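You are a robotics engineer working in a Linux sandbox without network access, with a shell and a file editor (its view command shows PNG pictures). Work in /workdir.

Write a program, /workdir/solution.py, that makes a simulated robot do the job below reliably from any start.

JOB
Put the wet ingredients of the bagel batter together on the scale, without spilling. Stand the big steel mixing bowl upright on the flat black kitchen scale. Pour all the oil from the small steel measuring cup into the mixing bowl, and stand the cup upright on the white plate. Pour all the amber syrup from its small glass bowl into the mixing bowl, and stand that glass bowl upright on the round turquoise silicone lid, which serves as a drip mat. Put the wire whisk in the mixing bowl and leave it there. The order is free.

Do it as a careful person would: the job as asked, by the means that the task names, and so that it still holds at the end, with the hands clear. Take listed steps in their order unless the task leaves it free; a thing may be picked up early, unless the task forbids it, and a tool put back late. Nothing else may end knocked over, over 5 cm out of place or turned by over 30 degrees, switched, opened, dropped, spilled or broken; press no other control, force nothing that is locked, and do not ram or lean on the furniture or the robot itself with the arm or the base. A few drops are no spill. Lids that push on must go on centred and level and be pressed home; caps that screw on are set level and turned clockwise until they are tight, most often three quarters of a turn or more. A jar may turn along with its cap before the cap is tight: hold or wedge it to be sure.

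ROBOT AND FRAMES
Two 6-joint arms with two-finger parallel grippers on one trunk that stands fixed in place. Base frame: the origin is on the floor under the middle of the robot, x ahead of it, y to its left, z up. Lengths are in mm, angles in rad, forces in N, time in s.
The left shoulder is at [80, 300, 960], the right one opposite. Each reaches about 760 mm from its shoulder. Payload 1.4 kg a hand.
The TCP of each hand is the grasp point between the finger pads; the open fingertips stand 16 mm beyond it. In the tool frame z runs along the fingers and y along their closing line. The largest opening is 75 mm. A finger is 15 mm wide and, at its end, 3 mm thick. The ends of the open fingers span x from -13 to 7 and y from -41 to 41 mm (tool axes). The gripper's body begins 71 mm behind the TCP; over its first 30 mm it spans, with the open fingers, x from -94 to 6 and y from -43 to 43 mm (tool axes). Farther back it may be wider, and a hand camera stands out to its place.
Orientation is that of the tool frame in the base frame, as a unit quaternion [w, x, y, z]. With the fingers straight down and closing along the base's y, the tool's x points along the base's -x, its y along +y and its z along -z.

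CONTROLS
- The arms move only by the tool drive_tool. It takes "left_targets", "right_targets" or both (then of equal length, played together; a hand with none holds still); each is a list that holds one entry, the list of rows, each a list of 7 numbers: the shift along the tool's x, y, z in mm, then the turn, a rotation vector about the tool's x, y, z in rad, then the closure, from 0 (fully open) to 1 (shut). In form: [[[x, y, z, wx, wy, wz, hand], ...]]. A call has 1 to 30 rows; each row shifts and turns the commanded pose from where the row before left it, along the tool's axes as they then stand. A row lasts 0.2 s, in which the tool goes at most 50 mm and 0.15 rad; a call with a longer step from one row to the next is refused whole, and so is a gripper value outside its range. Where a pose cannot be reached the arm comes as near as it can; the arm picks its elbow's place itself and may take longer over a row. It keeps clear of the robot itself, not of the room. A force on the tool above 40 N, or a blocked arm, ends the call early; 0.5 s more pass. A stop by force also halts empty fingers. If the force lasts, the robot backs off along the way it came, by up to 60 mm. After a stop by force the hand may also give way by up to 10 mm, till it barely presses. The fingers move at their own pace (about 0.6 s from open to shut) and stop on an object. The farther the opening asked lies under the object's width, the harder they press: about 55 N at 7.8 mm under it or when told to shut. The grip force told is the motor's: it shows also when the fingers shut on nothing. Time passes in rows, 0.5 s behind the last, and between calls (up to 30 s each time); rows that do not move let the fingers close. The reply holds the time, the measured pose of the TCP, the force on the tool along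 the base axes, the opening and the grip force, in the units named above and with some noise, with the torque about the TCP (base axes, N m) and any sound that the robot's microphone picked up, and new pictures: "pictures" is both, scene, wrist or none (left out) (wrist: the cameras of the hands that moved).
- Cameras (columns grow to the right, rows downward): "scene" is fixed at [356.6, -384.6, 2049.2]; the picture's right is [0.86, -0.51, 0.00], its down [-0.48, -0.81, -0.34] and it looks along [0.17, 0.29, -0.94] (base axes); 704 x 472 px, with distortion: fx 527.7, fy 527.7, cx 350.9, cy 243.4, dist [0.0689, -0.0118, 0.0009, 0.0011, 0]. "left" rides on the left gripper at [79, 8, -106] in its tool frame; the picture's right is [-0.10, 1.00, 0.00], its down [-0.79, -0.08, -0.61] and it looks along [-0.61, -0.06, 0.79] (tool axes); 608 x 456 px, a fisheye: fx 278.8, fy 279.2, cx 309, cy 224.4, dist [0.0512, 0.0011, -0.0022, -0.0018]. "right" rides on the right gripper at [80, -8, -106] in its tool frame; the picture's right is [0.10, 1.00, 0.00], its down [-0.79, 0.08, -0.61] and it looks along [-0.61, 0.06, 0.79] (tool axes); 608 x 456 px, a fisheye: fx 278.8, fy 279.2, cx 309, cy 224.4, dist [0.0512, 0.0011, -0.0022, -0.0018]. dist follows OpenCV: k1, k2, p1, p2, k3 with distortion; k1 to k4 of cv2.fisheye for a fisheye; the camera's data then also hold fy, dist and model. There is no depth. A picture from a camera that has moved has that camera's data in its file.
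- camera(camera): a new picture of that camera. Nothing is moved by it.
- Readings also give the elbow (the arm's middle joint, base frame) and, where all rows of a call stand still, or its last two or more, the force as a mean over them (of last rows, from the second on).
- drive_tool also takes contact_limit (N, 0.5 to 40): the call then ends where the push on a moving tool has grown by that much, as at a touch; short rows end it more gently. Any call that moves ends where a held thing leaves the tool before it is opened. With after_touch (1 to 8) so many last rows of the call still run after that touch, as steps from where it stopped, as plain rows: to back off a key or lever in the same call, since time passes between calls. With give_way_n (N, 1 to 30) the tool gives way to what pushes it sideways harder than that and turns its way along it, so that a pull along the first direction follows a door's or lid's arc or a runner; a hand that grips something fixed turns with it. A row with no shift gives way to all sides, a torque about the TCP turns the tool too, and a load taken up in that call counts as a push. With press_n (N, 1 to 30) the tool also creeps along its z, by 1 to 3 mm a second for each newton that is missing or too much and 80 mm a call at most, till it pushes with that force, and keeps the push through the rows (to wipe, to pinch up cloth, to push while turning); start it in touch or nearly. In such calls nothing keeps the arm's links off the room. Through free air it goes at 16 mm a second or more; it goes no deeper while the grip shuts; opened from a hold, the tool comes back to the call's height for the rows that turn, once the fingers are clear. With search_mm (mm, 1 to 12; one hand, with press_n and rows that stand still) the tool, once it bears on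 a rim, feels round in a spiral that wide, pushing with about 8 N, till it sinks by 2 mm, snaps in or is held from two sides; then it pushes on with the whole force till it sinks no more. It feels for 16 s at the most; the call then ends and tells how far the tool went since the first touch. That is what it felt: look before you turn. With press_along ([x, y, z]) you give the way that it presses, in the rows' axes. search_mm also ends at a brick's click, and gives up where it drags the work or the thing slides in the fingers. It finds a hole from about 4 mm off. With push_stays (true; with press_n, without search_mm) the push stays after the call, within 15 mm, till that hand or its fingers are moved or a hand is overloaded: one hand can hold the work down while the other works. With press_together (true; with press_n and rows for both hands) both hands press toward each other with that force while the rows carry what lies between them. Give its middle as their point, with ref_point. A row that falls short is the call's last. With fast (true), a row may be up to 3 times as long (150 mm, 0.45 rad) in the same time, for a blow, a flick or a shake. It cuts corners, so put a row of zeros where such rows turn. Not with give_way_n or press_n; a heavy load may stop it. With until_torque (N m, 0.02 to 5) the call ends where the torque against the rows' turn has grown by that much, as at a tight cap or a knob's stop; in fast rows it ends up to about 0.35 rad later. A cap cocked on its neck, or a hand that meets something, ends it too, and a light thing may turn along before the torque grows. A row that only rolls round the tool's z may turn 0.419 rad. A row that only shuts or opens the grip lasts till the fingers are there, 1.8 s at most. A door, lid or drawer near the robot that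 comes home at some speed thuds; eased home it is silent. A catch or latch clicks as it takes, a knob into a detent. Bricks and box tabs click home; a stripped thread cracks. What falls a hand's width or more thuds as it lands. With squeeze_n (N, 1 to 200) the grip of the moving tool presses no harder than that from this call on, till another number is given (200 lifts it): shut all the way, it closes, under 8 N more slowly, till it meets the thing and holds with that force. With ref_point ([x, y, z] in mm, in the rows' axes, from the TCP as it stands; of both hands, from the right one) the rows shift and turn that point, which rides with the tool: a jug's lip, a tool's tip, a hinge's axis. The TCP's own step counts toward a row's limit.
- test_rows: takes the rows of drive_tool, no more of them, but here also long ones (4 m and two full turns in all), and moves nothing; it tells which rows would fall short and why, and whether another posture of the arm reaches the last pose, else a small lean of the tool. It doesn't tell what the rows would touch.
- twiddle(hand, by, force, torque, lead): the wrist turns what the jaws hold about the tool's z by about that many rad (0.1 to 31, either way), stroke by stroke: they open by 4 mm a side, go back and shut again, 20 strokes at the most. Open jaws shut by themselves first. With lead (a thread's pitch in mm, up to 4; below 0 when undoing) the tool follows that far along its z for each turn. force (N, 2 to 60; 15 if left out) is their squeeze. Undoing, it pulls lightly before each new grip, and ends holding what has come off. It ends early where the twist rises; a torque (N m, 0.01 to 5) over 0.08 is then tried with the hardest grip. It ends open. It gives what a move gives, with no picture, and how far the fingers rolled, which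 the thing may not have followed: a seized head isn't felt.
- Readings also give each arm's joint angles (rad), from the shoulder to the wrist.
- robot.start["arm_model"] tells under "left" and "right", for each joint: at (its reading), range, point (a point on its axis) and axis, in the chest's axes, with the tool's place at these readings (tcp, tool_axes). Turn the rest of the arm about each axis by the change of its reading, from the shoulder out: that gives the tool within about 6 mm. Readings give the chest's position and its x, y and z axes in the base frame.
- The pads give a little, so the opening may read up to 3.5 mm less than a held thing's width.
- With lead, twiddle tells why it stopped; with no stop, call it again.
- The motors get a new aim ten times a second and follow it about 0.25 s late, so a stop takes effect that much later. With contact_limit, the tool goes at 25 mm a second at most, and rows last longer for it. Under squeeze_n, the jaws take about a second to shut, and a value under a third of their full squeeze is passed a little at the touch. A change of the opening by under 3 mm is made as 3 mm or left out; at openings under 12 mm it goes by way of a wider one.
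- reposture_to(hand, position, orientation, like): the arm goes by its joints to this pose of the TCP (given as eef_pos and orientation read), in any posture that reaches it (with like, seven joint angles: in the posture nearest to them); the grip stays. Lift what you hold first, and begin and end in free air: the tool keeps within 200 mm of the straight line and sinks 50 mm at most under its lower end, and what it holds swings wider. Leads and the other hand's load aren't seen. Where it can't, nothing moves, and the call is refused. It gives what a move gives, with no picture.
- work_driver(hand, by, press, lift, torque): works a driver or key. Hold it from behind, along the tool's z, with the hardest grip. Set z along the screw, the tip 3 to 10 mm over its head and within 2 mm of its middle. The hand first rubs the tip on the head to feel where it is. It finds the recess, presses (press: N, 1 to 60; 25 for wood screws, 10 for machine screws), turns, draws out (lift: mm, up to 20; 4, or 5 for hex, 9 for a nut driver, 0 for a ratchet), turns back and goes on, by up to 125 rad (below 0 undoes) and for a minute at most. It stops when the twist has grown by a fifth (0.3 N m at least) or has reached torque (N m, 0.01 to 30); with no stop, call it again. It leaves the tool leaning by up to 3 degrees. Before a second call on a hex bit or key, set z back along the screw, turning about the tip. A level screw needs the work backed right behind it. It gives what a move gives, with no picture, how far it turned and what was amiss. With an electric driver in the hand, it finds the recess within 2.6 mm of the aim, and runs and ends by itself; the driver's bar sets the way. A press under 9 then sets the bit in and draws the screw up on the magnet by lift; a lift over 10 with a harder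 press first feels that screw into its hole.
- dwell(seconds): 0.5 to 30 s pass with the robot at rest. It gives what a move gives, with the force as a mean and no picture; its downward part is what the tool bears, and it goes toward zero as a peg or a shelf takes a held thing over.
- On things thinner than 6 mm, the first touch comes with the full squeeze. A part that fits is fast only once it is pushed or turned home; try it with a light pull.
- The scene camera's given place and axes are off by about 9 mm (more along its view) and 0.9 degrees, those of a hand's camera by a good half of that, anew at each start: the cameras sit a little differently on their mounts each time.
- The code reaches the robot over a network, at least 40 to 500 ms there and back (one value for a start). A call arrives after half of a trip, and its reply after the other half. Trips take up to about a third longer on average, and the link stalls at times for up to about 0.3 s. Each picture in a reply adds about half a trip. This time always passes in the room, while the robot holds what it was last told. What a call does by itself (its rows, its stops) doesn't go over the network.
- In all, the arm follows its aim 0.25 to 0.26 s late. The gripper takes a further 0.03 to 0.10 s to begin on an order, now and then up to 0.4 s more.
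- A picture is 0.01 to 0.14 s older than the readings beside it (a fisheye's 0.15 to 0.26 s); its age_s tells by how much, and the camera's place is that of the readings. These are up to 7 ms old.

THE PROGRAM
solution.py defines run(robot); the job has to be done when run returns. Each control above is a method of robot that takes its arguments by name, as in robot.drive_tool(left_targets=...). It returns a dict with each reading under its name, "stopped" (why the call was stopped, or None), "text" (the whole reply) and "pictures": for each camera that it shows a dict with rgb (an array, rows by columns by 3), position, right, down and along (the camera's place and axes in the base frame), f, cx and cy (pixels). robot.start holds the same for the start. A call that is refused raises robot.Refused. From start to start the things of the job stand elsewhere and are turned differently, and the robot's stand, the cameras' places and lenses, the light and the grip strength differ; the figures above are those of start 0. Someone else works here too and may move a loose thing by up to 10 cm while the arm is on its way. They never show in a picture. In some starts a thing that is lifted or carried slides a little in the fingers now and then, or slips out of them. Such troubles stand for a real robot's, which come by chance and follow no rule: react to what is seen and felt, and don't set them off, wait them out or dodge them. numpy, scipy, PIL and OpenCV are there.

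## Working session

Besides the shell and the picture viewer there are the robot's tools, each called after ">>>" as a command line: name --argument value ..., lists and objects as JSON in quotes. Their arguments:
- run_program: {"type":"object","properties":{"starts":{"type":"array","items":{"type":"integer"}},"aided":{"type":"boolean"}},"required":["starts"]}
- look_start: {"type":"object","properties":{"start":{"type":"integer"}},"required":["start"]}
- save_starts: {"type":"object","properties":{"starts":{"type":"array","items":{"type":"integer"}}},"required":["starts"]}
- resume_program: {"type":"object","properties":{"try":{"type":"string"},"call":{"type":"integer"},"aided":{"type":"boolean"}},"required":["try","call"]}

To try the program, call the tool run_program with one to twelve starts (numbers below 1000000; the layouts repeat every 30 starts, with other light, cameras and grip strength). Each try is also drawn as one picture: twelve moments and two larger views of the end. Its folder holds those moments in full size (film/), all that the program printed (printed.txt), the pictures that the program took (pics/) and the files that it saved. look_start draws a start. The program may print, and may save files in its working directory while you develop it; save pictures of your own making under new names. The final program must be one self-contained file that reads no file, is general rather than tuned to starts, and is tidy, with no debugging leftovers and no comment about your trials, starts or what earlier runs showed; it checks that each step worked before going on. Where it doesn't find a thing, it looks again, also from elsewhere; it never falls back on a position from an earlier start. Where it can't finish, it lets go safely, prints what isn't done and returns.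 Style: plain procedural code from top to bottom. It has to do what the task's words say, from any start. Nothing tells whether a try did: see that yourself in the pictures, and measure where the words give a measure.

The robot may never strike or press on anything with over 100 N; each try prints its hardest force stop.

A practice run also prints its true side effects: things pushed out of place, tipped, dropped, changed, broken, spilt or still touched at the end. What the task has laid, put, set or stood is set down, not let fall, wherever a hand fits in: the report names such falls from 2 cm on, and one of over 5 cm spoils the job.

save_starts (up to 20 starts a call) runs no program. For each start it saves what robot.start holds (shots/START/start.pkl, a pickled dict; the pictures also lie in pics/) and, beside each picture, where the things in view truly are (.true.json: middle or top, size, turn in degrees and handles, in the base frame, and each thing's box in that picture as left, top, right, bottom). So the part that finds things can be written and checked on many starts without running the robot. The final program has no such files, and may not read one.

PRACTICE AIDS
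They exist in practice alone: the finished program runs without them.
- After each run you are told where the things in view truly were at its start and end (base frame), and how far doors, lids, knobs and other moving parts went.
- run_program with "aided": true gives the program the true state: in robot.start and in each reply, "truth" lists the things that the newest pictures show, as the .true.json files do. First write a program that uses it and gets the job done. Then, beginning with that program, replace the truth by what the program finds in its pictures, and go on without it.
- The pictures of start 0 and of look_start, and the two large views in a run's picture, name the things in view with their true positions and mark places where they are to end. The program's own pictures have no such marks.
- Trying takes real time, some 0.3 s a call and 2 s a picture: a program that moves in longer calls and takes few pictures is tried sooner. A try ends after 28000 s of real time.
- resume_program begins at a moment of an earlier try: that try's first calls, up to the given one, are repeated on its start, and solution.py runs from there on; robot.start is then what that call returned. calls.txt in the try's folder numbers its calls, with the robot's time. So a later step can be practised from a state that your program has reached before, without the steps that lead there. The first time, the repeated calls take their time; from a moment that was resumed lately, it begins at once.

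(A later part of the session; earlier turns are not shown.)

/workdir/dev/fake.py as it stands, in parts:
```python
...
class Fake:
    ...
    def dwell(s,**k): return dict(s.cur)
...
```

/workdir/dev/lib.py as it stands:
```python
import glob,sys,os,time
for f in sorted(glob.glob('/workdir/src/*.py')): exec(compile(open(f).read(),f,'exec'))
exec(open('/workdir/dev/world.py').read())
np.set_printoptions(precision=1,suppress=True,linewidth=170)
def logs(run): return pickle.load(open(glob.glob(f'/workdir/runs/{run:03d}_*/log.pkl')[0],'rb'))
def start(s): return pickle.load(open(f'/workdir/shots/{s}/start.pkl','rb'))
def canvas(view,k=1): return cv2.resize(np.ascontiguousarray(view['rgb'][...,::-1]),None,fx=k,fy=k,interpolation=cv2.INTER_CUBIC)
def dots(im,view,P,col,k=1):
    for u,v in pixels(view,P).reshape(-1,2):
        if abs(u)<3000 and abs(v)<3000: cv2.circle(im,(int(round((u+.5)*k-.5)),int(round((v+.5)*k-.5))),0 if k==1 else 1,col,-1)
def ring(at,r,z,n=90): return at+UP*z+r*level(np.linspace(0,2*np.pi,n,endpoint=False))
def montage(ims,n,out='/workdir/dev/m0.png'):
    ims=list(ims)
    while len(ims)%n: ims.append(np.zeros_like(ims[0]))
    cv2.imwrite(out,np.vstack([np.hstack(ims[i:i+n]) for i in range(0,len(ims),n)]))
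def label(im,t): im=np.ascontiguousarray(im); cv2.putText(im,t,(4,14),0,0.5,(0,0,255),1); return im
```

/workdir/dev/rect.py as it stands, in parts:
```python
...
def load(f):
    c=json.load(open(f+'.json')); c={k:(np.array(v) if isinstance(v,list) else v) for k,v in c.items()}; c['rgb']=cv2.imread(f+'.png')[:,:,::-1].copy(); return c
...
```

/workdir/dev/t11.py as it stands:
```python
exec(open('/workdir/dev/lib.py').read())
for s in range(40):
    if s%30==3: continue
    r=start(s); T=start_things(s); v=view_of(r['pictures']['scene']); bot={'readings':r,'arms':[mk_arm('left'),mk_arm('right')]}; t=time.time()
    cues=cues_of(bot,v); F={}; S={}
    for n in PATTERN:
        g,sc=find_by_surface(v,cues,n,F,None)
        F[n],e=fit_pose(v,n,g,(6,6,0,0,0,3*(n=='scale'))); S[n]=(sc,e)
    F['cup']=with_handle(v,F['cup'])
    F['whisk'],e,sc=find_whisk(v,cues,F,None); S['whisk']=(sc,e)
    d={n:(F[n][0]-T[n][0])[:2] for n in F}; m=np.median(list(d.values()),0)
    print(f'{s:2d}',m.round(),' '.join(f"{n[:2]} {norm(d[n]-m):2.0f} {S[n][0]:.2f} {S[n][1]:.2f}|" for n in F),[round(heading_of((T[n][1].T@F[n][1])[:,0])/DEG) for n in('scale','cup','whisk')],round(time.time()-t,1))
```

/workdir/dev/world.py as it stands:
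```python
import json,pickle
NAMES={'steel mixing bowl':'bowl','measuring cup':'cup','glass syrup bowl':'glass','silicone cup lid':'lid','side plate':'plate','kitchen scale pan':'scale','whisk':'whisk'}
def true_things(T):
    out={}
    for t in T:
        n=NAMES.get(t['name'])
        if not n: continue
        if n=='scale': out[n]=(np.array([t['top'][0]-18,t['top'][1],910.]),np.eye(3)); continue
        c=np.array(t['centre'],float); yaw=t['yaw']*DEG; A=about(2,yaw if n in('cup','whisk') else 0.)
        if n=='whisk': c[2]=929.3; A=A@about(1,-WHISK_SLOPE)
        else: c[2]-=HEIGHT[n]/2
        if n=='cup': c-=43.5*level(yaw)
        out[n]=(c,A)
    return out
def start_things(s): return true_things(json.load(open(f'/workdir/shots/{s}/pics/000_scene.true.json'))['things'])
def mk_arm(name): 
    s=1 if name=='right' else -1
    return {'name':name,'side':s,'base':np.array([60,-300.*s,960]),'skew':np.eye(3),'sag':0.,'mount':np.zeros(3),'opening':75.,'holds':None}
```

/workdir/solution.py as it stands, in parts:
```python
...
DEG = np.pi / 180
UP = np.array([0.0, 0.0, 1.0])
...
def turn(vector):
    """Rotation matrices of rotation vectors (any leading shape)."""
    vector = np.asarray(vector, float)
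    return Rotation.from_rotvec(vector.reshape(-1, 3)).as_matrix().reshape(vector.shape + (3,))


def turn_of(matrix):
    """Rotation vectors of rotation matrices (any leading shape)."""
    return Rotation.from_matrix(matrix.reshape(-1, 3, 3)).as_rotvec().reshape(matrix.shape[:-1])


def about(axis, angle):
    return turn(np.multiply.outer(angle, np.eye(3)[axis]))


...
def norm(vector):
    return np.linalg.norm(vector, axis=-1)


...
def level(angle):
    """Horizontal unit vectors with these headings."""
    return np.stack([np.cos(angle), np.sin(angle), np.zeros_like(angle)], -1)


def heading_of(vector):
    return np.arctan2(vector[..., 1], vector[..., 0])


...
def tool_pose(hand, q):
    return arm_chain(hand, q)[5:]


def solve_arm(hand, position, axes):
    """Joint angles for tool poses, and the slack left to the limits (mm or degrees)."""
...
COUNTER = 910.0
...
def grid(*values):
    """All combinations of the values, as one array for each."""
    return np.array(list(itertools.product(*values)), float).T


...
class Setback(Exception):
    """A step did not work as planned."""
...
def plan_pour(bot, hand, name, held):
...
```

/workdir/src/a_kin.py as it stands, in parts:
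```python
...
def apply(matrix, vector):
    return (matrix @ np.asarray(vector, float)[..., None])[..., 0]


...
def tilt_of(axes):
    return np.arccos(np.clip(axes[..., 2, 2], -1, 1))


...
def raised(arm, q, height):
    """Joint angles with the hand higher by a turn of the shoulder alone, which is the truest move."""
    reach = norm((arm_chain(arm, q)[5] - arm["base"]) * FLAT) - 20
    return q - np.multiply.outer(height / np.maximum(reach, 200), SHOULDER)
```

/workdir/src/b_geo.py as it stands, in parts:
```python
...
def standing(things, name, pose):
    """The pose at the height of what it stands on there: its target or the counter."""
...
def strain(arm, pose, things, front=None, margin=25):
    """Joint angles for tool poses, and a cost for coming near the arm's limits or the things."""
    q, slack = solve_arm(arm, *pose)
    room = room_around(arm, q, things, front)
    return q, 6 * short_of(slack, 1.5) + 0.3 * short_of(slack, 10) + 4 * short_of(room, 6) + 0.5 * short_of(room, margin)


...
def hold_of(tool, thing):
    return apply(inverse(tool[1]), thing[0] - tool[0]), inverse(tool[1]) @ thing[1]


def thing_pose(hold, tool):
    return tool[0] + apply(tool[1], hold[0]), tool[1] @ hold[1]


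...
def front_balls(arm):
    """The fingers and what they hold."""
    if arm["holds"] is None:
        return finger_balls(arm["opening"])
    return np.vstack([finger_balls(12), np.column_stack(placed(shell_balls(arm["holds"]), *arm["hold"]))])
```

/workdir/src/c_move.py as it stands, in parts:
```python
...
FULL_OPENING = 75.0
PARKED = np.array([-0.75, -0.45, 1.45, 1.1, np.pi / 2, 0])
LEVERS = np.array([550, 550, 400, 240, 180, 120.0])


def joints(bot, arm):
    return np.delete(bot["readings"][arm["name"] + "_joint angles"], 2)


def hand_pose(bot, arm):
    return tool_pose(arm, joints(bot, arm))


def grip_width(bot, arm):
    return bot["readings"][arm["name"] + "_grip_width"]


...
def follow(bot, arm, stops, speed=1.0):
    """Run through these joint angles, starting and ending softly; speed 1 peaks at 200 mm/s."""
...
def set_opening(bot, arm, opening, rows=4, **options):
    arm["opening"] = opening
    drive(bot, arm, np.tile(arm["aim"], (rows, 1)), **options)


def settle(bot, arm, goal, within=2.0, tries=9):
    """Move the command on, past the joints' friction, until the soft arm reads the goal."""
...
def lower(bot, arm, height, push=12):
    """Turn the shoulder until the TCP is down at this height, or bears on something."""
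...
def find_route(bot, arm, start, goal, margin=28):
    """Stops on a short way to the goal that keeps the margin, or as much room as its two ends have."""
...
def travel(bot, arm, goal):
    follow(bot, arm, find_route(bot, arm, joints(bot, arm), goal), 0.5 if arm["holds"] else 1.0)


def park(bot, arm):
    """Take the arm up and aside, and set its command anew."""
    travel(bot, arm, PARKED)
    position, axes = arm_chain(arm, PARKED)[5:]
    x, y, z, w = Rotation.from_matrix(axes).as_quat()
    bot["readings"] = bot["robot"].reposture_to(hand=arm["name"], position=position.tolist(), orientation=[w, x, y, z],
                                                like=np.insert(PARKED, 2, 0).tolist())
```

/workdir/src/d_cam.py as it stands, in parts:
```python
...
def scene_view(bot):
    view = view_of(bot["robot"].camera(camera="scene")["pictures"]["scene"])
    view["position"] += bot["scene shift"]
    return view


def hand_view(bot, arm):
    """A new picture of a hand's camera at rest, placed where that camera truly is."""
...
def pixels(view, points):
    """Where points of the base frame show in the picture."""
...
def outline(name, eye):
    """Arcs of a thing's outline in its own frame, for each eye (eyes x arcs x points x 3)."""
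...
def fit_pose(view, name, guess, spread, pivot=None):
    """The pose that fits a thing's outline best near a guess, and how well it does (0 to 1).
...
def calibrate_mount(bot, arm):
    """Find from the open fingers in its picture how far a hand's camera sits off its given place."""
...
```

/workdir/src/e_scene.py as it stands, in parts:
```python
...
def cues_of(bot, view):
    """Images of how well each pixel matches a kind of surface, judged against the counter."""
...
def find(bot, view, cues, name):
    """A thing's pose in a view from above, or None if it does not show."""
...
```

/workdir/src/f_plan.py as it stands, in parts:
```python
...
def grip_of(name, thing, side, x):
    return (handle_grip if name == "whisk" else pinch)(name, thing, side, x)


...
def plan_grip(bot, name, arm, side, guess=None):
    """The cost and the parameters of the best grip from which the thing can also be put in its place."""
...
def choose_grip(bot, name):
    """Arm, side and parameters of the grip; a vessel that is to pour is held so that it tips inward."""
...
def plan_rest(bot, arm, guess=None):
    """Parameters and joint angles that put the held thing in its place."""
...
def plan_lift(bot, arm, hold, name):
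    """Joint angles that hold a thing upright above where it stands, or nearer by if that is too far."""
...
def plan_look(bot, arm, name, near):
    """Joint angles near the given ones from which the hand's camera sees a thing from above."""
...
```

```bash
cd /workdir && cat > src/g_job.py <<'EOF'


# ---------------------------------------------------------------- keeping track of the things

CLEAR_OUTLINE = 0.36
LEAST_WIDTH = 3.0
SEAT_TOLERANCE = {"bowl": 28.0, "glass": 28.0, "cup": 45.0}


def look(bot, view, *names):
    """Renew the places of those things that show in a view; returns the names of those that do not."""
    cues, hidden = cues_of(bot, view), []
    for name in names:
        pose = find(bot, view, cues, name)
        if pose is None:
            hidden.append(name)
        else:
            bot["things"][name] = pose
    return hidden


def look_from_hand(bot, arm, name):
    """Look for a thing from above with a hand's camera, first where it was seen last."""
    last = [bot["things"][name][0]] if name in bot["things"] else []
    for spot in last + [np.array([x, -y * arm["side"], COUNTER]) for x, y in ((520, 380), (700, 280), (680, 0), (450, 0))]:
        facing = heading_of(spot - arm["base"])
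        back, height, dip = grid([100, 160, 220, 280], [230, 280], [0, 0.15, 0.3])
        pose = spot * FLAT - np.outer(back, level(facing)) + np.outer(COUNTER + height, UP), about(2, facing) @ about(1, np.pi - dip)
        q, cost = strain(arm, pose, bot["things"], front_balls(arm), 60)
        travel(bot, arm, q[(cost + back / 50 + 5 * dip).argmin()])
        if not look(bot, hand_view(bot, arm), name):
            return True
    return False


def sight(bot, arm, name, spread):
    """Fit a standing thing's outline in the hand's picture.

    Its height and uprightness are known, so they tell how the hand truly lies. What is left over
    corrects the thing's place, and with it all that the scene camera has given.
    """
    view, (position, tool), guess = hand_view(bot, arm), hand_pose(bot, arm), bot["things"][name]
    (at, axes), clarity = fit_pose(view, name, guess, spread + (4 * (name == "whisk"),), position)
    if clarity < CLEAR_OUTLINE:
        return False
    righting = turn(np.cross(axes[:, 2], guess[1][:, 2]))
    shift = position + righting @ (at - position) - guess[0]
    arm["skew"], arm["sag"] = arm["skew"] @ tool.T @ righting @ tool, arm["sag"] + shift[2]
    bot["scene shift"] = bot["scene shift"] + shift * FLAT
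    bot["things"].update({other: (pose[0] + shift * FLAT, pose[1]) for other, pose in bot["things"].items()})
    bot["things"][name] = bot["things"][name][0], righting @ axes
    return True


def approach(bot, arm, name, near):
    """Go to where the hand's camera shows a thing well, and follow it if it has been moved."""
    for _ in range(3):
        expected = bot["things"][name][0]
        travel(bot, arm, plan_look(bot, arm, name, near()))
        look(bot, scene_view(bot), name)
        if norm(bot["things"][name][0] - expected) < 30:
            if sight(bot, arm, name, (16, 16, 7, 3, 3)):
                return
            if arm["holds"] or not look_from_hand(bot, arm, name):
                break
    raise Setback(f"the {arm['name']} hand's camera does not show the {name}")


def check_hold(bot, arm):
    if grip_width(bot, arm) < LEAST_WIDTH:
        raise Setback(f"the {arm['holds']} is not in the hand")


def measure_hold(bot, arm):
    """Correct the hold from the hand's picture, since a thing may turn or slide between the fingers."""
    check_hold(bot, arm)
    view, tool = hand_view(bot, arm), hand_pose(bot, arm)
    spread = (12, 2, 4, 0, 4, 2) if arm["holds"] == "whisk" else (3, 3, 3, 4, 4, 0)
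    pose, clarity = fit_pose(view, arm["holds"], thing_pose(arm["hold"], tool), spread, tool[0])
    if clarity > CLEAR_OUTLINE:
        arm["hold"] = hold_of(tool, pose)


# ---------------------------------------------------------------- taking, pouring and putting


def take(bot, name):
    """Grip a thing and lift it; returns the arm that holds it."""
    things = bot["things"]
    arm, side, x = choose_grip(bot, name)

    def grip(guess=None):
        x[:] = plan_grip(bot, name, arm, side, guess)[1]
        return solve_arm(arm, *grip_of(name, things[name], side, x)[0])[0]

    set_opening(bot, arm, OPENING[name], 1)
    approach(bot, arm, name, grip)
    above = raised(arm, grip(), 50)
    travel(bot, arm, above)
    settle(bot, arm, above, 4)
    if not sight(bot, arm, name, (6, 6, 4, 1.5, 1.5)):
        raise Setback(f"the {name} is not under the hand")
    settle(bot, arm, raised(arm, grip(x.copy()), 35))
    pose, hold, _ = grip_of(name, things[name], side, x)
    lifted = plan_lift(bot, arm, hold, name)
    lower(bot, arm, pose[0][2] - (10 if name == "whisk" else 0))
    missed = pose[1].T @ (hand_pose(bot, arm)[0] - pose[0]) * [1, 0, name != "whisk"]
    arm["holds"], arm["hold"] = name, (hold[0] - missed, hold[1])
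    del things[name]
    set_opening(bot, arm, 0, 5)
    check_hold(bot, arm)
    follow(bot, arm, raised(arm, np.array([raised(arm, arm["aim"], 25), lifted]), LOAD_SAG[name]), 0.35)
    measure_hold(bot, arm)
    return arm


def pour(bot, arm):
    name = arm["holds"]
    look(bot, scene_view(bot), "bowl")
    stops = plan_pour(bot, arm)
    travel(bot, arm, stops[0])
    settle(bot, arm, stops[0], 6)
    check_hold(bot, arm)
    stops = stops + arm["aim"] - stops[0]
    follow(bot, arm, stops[1:], 0.25)
    bot["robot"].dwell(seconds=DRAIN_TIME[name])
    follow(bot, arm, stops[-2::-1], 0.5)
    bot["emptied"].add(name)


def let_go(bot, arm):
    """Open the fingers and draw them off the thing."""
    name = arm["holds"]
    pose = thing_pose(arm["hold"], hand_pose(bot, arm))
    set_opening(bot, arm, OPENING[name], 5)
    arm["holds"] = None
    follow(bot, arm, raised(arm, arm["aim"], 75), 0.4)
    bot["things"][name] = pose if name == "whisk" else standing(bot["things"], name, pose)


def put(bot, arm):
    """Set the held thing down in its place."""
    name = arm["holds"]
    if name in DRAIN_TIME:
        approach(bot, arm, TARGET[name], lambda: plan_rest(bot, arm)[1])
    measure_hold(bot, arm)
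    rest = plan_rest(bot, arm)[1]
    travel(bot, arm, raised(arm, rest, 40))
    settle(bot, arm, raised(arm, rest, 30), 3)
    check_hold(bot, arm)
    lower(bot, arm, tool_pose(arm, rest)[0][2] - 3, 6)
    let_go(bot, arm)


def clear_hands(bot):
    for arm in bot["arms"]:
        if arm["holds"] and grip_width(bot, arm) < LEAST_WIDTH:
            name, arm["holds"] = arm["holds"], None
            set_opening(bot, arm, OPENING[name])
        if arm["holds"]:
            put(bot, arm)
        if norm(arm["aim"] - PARKED) > 0.01:
            park(bot, arm)


# ---------------------------------------------------------------- the job


def get_ready(robot):
    """Draw both arms up and out of the scene camera's view."""
    bot = {"robot": robot, "readings": robot.start, "arms": [], "things": {}, "emptied": set(), "scene shift": np.zeros(3)}
    for name, side in (("left", -1), ("right", 1)):
        arm = {"name": name, "side": side, "base": np.array([60.0, -300 * side, 960]), "skew": np.eye(3), "sag": 0.0,
               "mount": np.zeros(3), "opening": FULL_OPENING, "holds": None}
        arm["aim"] = joints(bot, arm)
        bot["arms"].append(arm)
        follow(bot, arm, [np.r_[arm["aim"][0], PARKED[1:]], PARKED])
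        calibrate_mount(bot, arm)
        park(bot, arm)
    return bot


def run(robot):
    bot = get_ready(robot)
    print("hidden", look(bot, scene_view(bot), *PATTERN, "whisk"))
    for name in TARGET:
        try:
            print("hidden", look(bot, scene_view(bot), name, TARGET[name]))
            arm = take(bot, name)
            if name in DRAIN_TIME:
                pour(bot, arm)
            put(bot, arm)
        except Setback as trouble:
            print("SETBACK", trouble)
        clear_hands(bot)
    scene_view(bot)
EOF
python3 - <<'EOF'
s=open('/workdir/src/c_move.py').read()
s=s.replace('''LEVERS = np.array([550, 550, 400, 240, 180, 120.0])
''','''LEVERS = np.array([550, 550, 400, 240, 180, 120.0])
LOAD_SAG = {None: 0, "bowl": 18, "glass": 8, "cup": 8, "whisk": 6}
''')
s=s.replace('''    follow(bot, arm, find_route(bot, arm, joints(bot, arm), goal), 0.5 if arm["holds"] else 1.0)''','''    route = np.array(find_route(bot, arm, joints(bot, arm), goal))
    follow(bot, arm, raised(arm, route, LOAD_SAG[arm["holds"]]), 0.5 if arm["holds"] else 1.0)''')
open('/workdir/src/c_move.py','w').write(s)
EOF
cat > dev/dbg.py <<'EOF'


# ======== debug layer
np.set_printoptions(precision=1,suppress=True,linewidth=200)
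LOG=[]; BOT=[None]; TRUTH={}
def _now(): return BOT[0]['readings']['time'] if BOT[0] else 0
def _say(*a): print(f'[{_now():5.1f}]',*a)
class _Robot:
    def __init__(s,r): s.r=r; s.start=r.start; s.Refused=r.Refused; s.n=0
    def __getattr__(s,n):
        def f(**k):
            o=getattr(s.r,n)(**k); s.n+=1
            if o.get('truth') and o.get('pictures'):
                TRUTH['raw']=o['truth']; TRUTH['T']=dict(TRUTH.get('T',{}),**true_things(o['truth']))
            if o.get('stopped'): _say('STOPPED',n,o['stopped'])
            return o
        return f
def _wrap(name,before=None,after=None):
    f=globals()[name]
    def g(*a,**k):
        b=before(*a,**k) if before else None
        o=f(*a,**k)
        if after: after(o,b,*a,**k)
        return o
    globals()[name]=g
def _err(name,pose):
    T=TRUTH.get('T',{})
    return (pose[0]-T[name][0]).round() if name in T else ''
def _tilt(name):
    for t in TRUTH.get('raw',[]):
        if NAMES.get(t['name'])==name: return {k:v for k,v in t.items() if k not in('name','box','size','handles','centre','top')}
LAST={}
def _fit(o,b,view,name,guess,spread,pivot=None):
    LAST['score']=o[1]
    if view['model']=='fisheye':
        LOG.append({'kind':'fit','t':_now(),'view':{k:v for k,v in view.items() if k!='lab'},'name':name,'guess':guess,'spread':spread,'pivot':pivot,'pose':o[0],'score':o[1],'truth':TRUTH.get('T')})
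_wrap('fit_pose',after=_fit)
def _sv(o,b,bot):
    LOG.append({'kind':'scene','t':_now(),'view':{k:v for k,v in o.items() if k!='lab'},'things':dict(bot['things']),'arms':[dict(a) for a in bot['arms']],'readings':{k:v for k,v in bot['readings'].items() if k not in('pictures',)},'truth':TRUTH.get('T')})
_wrap('scene_view',after=_sv)
_wrap('find_by_surface',after=lambda o,b,*a:LAST.update(match=o[1]))
_wrap('find_whisk',after=lambda o,b,*a:LAST.update(match=o[1]))
def _find(o,b,bot,view,cues,name):
    old=bot['things'].get(name)
    _say('  find',view['model'][:4],name,f"match {LAST['match']:.2f}",'NONE' if o is None else f"edge {LAST.get('score',0):.2f} at {o[0].round()} err {_err(name,o)} moved {'' if old is None else (o[0]-old[0]).round()}")
_wrap('find',after=_find)
def _sight(o,b,bot,arm,name,spread):
    _say('  sight',name,o,f"{LAST['score']:.2f} shift",(bot['things'][name][0]-b).round(),'skew',turn_of(arm['skew'])/DEG,f"sag {arm['sag']:.1f}",'err',_err(name,bot['things'][name]))
_wrap('sight',before=lambda bot,arm,name,spread:bot['things'][name][0],after=_sight)
def _mh(o,b,bot,arm):
    p=thing_pose(arm['hold'],hand_pose(bot,arm)); p0=thing_pose(b,hand_pose(bot,arm))
    _say('  hold',arm['holds'],f"{LAST['score']:.2f} width {grip_width(bot,arm)} change",(arm['hold'][0]-b[0]).round(),(turn_of(arm['hold'][1]@b[1].T)/DEG).round(),'err before',_err(arm['holds'],p0),'after',_err(arm['holds'],p),f"tilt {tilt_of(p0[1])/DEG:.0f}->{tilt_of(p[1])/DEG:.0f}",_tilt(arm['holds']))
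_wrap('measure_hold',before=lambda bot,arm:arm['hold'],after=_mh)
_wrap('choose_grip',after=lambda o,b,bot,name:_say('GRIP',name,o[0]['name'],o[1],(o[2][:4]/DEG).round()))
_wrap('calibrate_mount',before=lambda bot,arm:BOT.__setitem__(0,bot),after=lambda o,b,bot,arm:_say('mount',arm['name'],arm['mount']))
def _settle(o,b,bot,arm,goal,*a):
    p,w=hand_pose(bot,arm),tool_pose(arm,goal)
    _say('  settle',bot['robot'].n-b,'calls, off',(p[0]-w[0]),f"{norm(turn_of(p[1].T@w[1]))/DEG:.1f} deg")
_wrap('settle',before=lambda bot,*a:bot['robot'].n,after=_settle)
_wrap('lower',before=lambda bot,*a:bot['robot'].n,after=lambda o,b,bot,arm,h,*a:_say('  lower',bot['robot'].n-b,f"calls, left {hand_pose(bot,arm)[0][2]-h:.1f} lag {hand_pose(bot,arm)[0][2]-tool_pose(arm,arm['aim'])[0][2]:.1f}"))
for _n in ('take','pour','put','let_go','park','look_from_hand'):
    _wrap(_n,before=(lambda n:lambda bot,*a:_say(n.upper(),*[x if isinstance(x,str) else x['name'] for x in a],'call',bot['robot'].n))(_n))
_run=run
def run(robot):
    try: _run(_Robot(robot))
    finally: pickle.dump(LOG,open('log.pkl','wb'))
EOF
cat > dev/mk.sh <<'EOF'
#!/bin/bash
# mk.sh final | mk.sh [extra files]
cd /workdir
if [ "$1" = final ]; then cat src/*.py > solution.py; else cat src/*.py dev/world.py dev/dbg.py "$@" > solution.py; fi
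python3 -m py_compile solution.py && wc -l solution.py
EOF
dev/mk.sh; python3 -c "
import json;print(json.load(open('/workdir/shots/0/pics/000_scene.true.json'))['things'][:3])"; python3 dev/t11.py 2>&1 | tail -1
```

```text
1180 solution.py
[{'name': 'steel mixing bowl', 'centre': [493.0, -361.0, 972.0], 'size': [260.0, 256.0, 125.0], 'yaw': -171.0, 'tilt': 0, 'foot_top_z': [910.0, 1035.0], 'box': [327, 319, 469, 466]}, {'name': 'kitchen scale pan', 'top': [628.0, -60.0, 928.0], 'size': [146.0, 140.0], 'yaw': -90.0}, {'name': 'measuring cup', 'centre': [732.0, 160.0, 936.0], 'size': [165.0, 78.0, 52.0], 'yaw': 0.0, 'tilt': 0, 'foot_top_z': [910.0, 962.0], 'handles': [[781.0, 160.0, 960.0]], 'box': [331, 124, 394, 172]}]
ValueError: not enough values to unpack (expected 3, got 2)
```

>>> run_program --starts '[19]' --aided true

```text
start 19: the program crashed; ended at 39 s after 23 calls; force stops 0; side effects: none; picture: runs/011_start19/film.png
truly, at the start (base frame, mm): steel mixing bowl middle [500.0, -418.0, 972.0], turned 97.0 degrees; kitchen scale pan top [628.0, -60.0, 928.0], turned -90.0 degrees; measuring cup middle [732.0, 160.0, 936.0], turned 0.0 degrees; side plate middle [473.0, 290.0, 920.0], turned -107.0 degrees; glass syrup bowl middle [705.0, -206.0, 935.0], turned 1.0 degrees; silicone cup lid middle [720.0, -350.0, 920.0], turned -90.0 degrees; whisk middle [440.0, -50.0, 937.0], turned 90.0 degrees; baking unit top drawer middle [609.0, 250.0, 723.0], slid to 0.0 (shut 0.0, open 380.0); bowl cupboard drawer middle [609.0, -375.0, 734.0], slid to 0.0 (shut 0.0, open 380.0)
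truly, at the end (base frame, mm): steel mixing bowl middle [500.0, -418.0, 972.0], turned 97.0 degrees; kitchen scale pan top [628.0, -60.0, 928.0], turned -90.0 degrees; measuring cup middle [732.0, 160.0, 936.0], turned 0.0 degrees; side plate middle [473.0, 290.0, 920.0], turned -107.0 degrees; glass syrup bowl middle [705.0, -206.0, 935.0], turned 1.0 degrees; silicone cup lid middle [720.0, -350.0, 920.0], turned -90.0 degrees; whisk middle [440.0, -50.0, 937.0], turned 90.0 degrees; kitchen scale tare button middle [524.0, -115.0, 929.0], slid to -0.0 (shut 0.0, open 2.0)
truly, parts that move: baking unit top drawer slides from 0 (shut) to 380 (open) mm: 0 at the start, 0 to 0 on the way, 0 at the end; bowl cupboard drawer slides from 0 (shut) to 380 (open) mm: 0 at the start, 0 to 0 on the way, 0 at the end; kitchen scale tare button slides from 0 (shut) to 2 (open) mm: -0 at the start, -0 to -0 on the way, -0 at the end
. 0.]
[ 17.9]   find radi scale match 0.79 edge 0.60 at [609. -57. 910.] err [-1.  3.  0.] moved [0. 8. 0.]
hidden []
[ 17.9] TAKE bowl call 14
[ 17.9] GRIP bowl right 1 [99. 33. -0.  0.]
[ 30.9]   find radi bowl match 0.91 edge 0.59 at [ 501. -411.  910.] err [1. 7. 0.] moved [-0. -0.  0.]
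[ 32.1]   sight bowl False 0.32 shift [0. 0. 0.] skew [0. 0. 0.] sag 0.0 err [1. 7. 0.]
[ 32.1] LOOK_FROM_HAND right bowl call 18
[ 36.5]   find fish bowl match 0.35 NONE
[ 39.1]   find fish bowl match 0.35 NONE
Traceback (most recent call last):
  File "solution.py", line 1179, in run
    try: _run(_Robot(robot))
         ~~~~^^^^^^^^^^^^^^^
  File "solution.py", line 1089, in run
    arm = take(bot, name)
  File "solution.py", line 1136, in g
    o=f(*a,**k)
  File "solution.py", line 997, in take
    approach(bot, arm, name, grip)
    ~~~~~~~~^^^^^^^^^^^^^^^^^^^^^^
  File "solution.py", line 964, in approach
    if arm["holds"] or not look_from_hand(bot, arm, name):
                           ~~~~~~~~~~~~~~^^^^^^^^^^^^^^^^
  File "solution.py", line 1136, in g
    o=f(*a,**k)
  File "solution.py", line 930, in look_from_hand
    travel(bot, arm, q[(cost + back / 50 + 5 * dip).argmin()])
    ~~~~~~^^^^^^^^^^^^^^^^^^^^^^^^^^^^^^^^^^^^^^^^^^^^^^^^^^^^
  File "solution.py", line 436, in travel
    follow(bot, arm, raised(arm, route, LOAD_SAG[arm["holds"]]), 0.5 if arm["holds"] else 1.0)
    ~~~~~~^^^^^^^^^^^^^^^^^^^^^^^^^^^^^^^^^^^^^^^^^^^^^^^^^^^^^^^^^^^^^^^^^^^^^^^^^^^^^^^^^^^^
  File "solution.py", line 350, in follow
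    drive(bot, arm, np.stack([np.interp(marks, length, joint) for joint in fine.T], -1))
    ~~~~~^^^^^^^^^^^^^^^^^^^^^^^^^^^^^^^^^^^^^^^^^^^^^^^^^^^^^^^^^^^^^^^^^^^^^^^^^^^^^^^
  File "solution.py", line 331, in drive
    bot["readings"] = bot["robot"].drive_tool(**{arm["name"] + "_targets": [rows.tolist()]}, **options)
                      ~~~~~~~~~~~~~~~~~~~~~~~^^^^^^^^^^^^^^^^^^^^^^^^^^^^^^^^^^^^^^^^^^^^^^^^^^^^^^^^^^
  File "solution.py", line 1126, in f
    o=getattr(s.r,n)(**k); s.n+=1
Refused: row 3 steps farther than a row can; nothing moved
```

```bash
cd /workdir && cat runs/011_start19/printed.txt | head -30; cat > dev/fits.py <<'EOF'
exec(open('/workdir/dev/lib.py').read())
def arcs_at(view,name,pose):
    at,axes=pose
    return outline(name,apply(axes.T,view['position']-at)[None])[0]@axes.T+at
def showfit(e,pose=None):
    v=e['view']; im=canvas(v)
    for P,col in ((e['guess'],(255,0,0)),(pose or e['pose'],(0,0,255))):
        for u,w in pixels(v,arcs_at(v,e['name'],P)).reshape(-1,2):
            if abs(u)<2000 and abs(w)<2000: cv2.circle(im,(int(round(u)),int(round(w))),1,col,-1)
    return label(im,f"{e['t']:.0f} {e['name']} {e['score']:.2f}")
if __name__=='__main__':
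    L=[e for e in logs(int(sys.argv[1])) if e['kind']=='fit']
    if sys.argv[2:]: L=[L[int(i)] for i in sys.argv[2:]]
    montage([showfit(e) for e in L],min(3,len(L)))
EOF
python3 dev/fits.py 11; ls runs/011_start19/pics
```

```text
[  7.2] mount left [ 1.7 -2.   1.6]
[  7.2] PARK left call 4
[ 16.0] mount right [-5.6  3.8  1.6]
[ 16.0] PARK right call 10
[ 17.9]   find radi bowl match 0.95 edge 0.65 at [ 501. -411.  910.] err [1. 7. 0.] moved 
[ 17.9]   find radi scale match 0.79 edge 0.54 at [609. -65. 910.] err [-1. -5.  0.] moved 
[ 17.9]   find radi plate match 0.84 edge 0.75 at [472. 289. 910.] err [-1. -1.  0.] moved 
[ 17.9]   find radi lid match 1.00 edge 0.60 at [ 718. -343.  910.] err [-2.  7.  0.] moved 
[ 17.9]   find radi glass match 0.99 edge 0.73 at [ 702. -201.  910.] err [-3.  5.  0.] moved 
[ 17.9]   find radi cup match 1.00 edge 0.47 at [685. 159. 910.] err [-4. -1.  0.] moved 
[ 17.9]   find radi whisk match 0.96 edge 0.47 at [444. -52. 929.] err [ 4. -2.  0.] moved 
hidden []
[ 17.9]   find radi bowl match 0.95 edge 0.65 at [ 501. -411.  910.] err [1. 7. 0.] moved [0. 0. 0.]
[ 17.9]   find radi scale match 0.79 edge 0.60 at [609. -57. 910.] err [-1.  3.  0.] moved [0. 8. 0.]
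hidden []
[ 17.9] TAKE bowl call 14
[ 17.9] GRIP bowl right 1 [99. 33. -0.  0.]
[ 30.9]   find radi bowl match 0.91 edge 0.59 at [ 501. -411.  910.] err [1. 7. 0.] moved [-0. -0.  0.]
[ 32.1]   sight bowl False 0.32 shift [0. 0. 0.] skew [0. 0. 0.] sag 0.0 err [1. 7. 0.]
[ 32.1] LOOK_FROM_HAND right bowl call 18
[ 36.5]   find fish bowl match 0.35 NONE
[ 39.1]   find fish bowl match 0.35 NONE
Traceback (most recent call last):
  File "solution.py", line 1179, in run
    try: _run(_Robot(robot))
         ~~~~^^^^^^^^^^^^^^^
000_left.json
000_left.png
000_right.json
000_right.png
000_scene.json
000_scene.png
004_left.json
004_left.png
011_right.json
011_right.png
015_scene.json
015_scene.png
016_scene.json
016_scene.png
020_scene.json
020_scene.png
021_right.json
021_right.png
023_right.json
023_right.png
026_right.json
026_right.png
```

View /workdir/dev/m0.png

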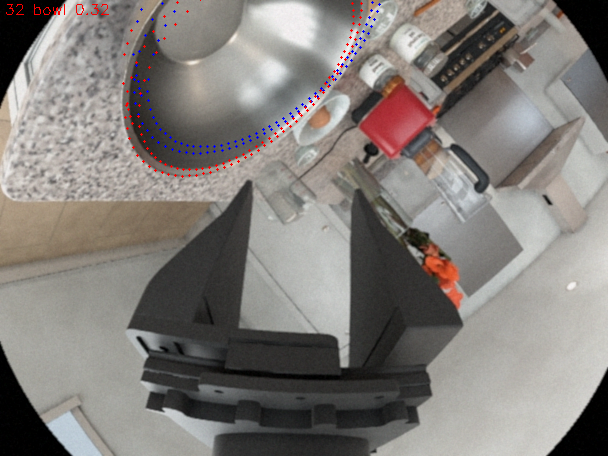

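```bash
cd /workdir && python3 -c "
import cv2,numpy as np
cv2.imwrite('dev/m0.png',np.hstack([cv2.imread('runs/011_start19/pics/%s.png'%n) for n in ('023_right','026_right')]))
cv2.imwrite('dev/m1.png',np.hstack([cv2.imread('runs/011_start19/pics/%s.png'%n) for n in ('015_scene','020_scene')]))"
```

```text
(no output)
```

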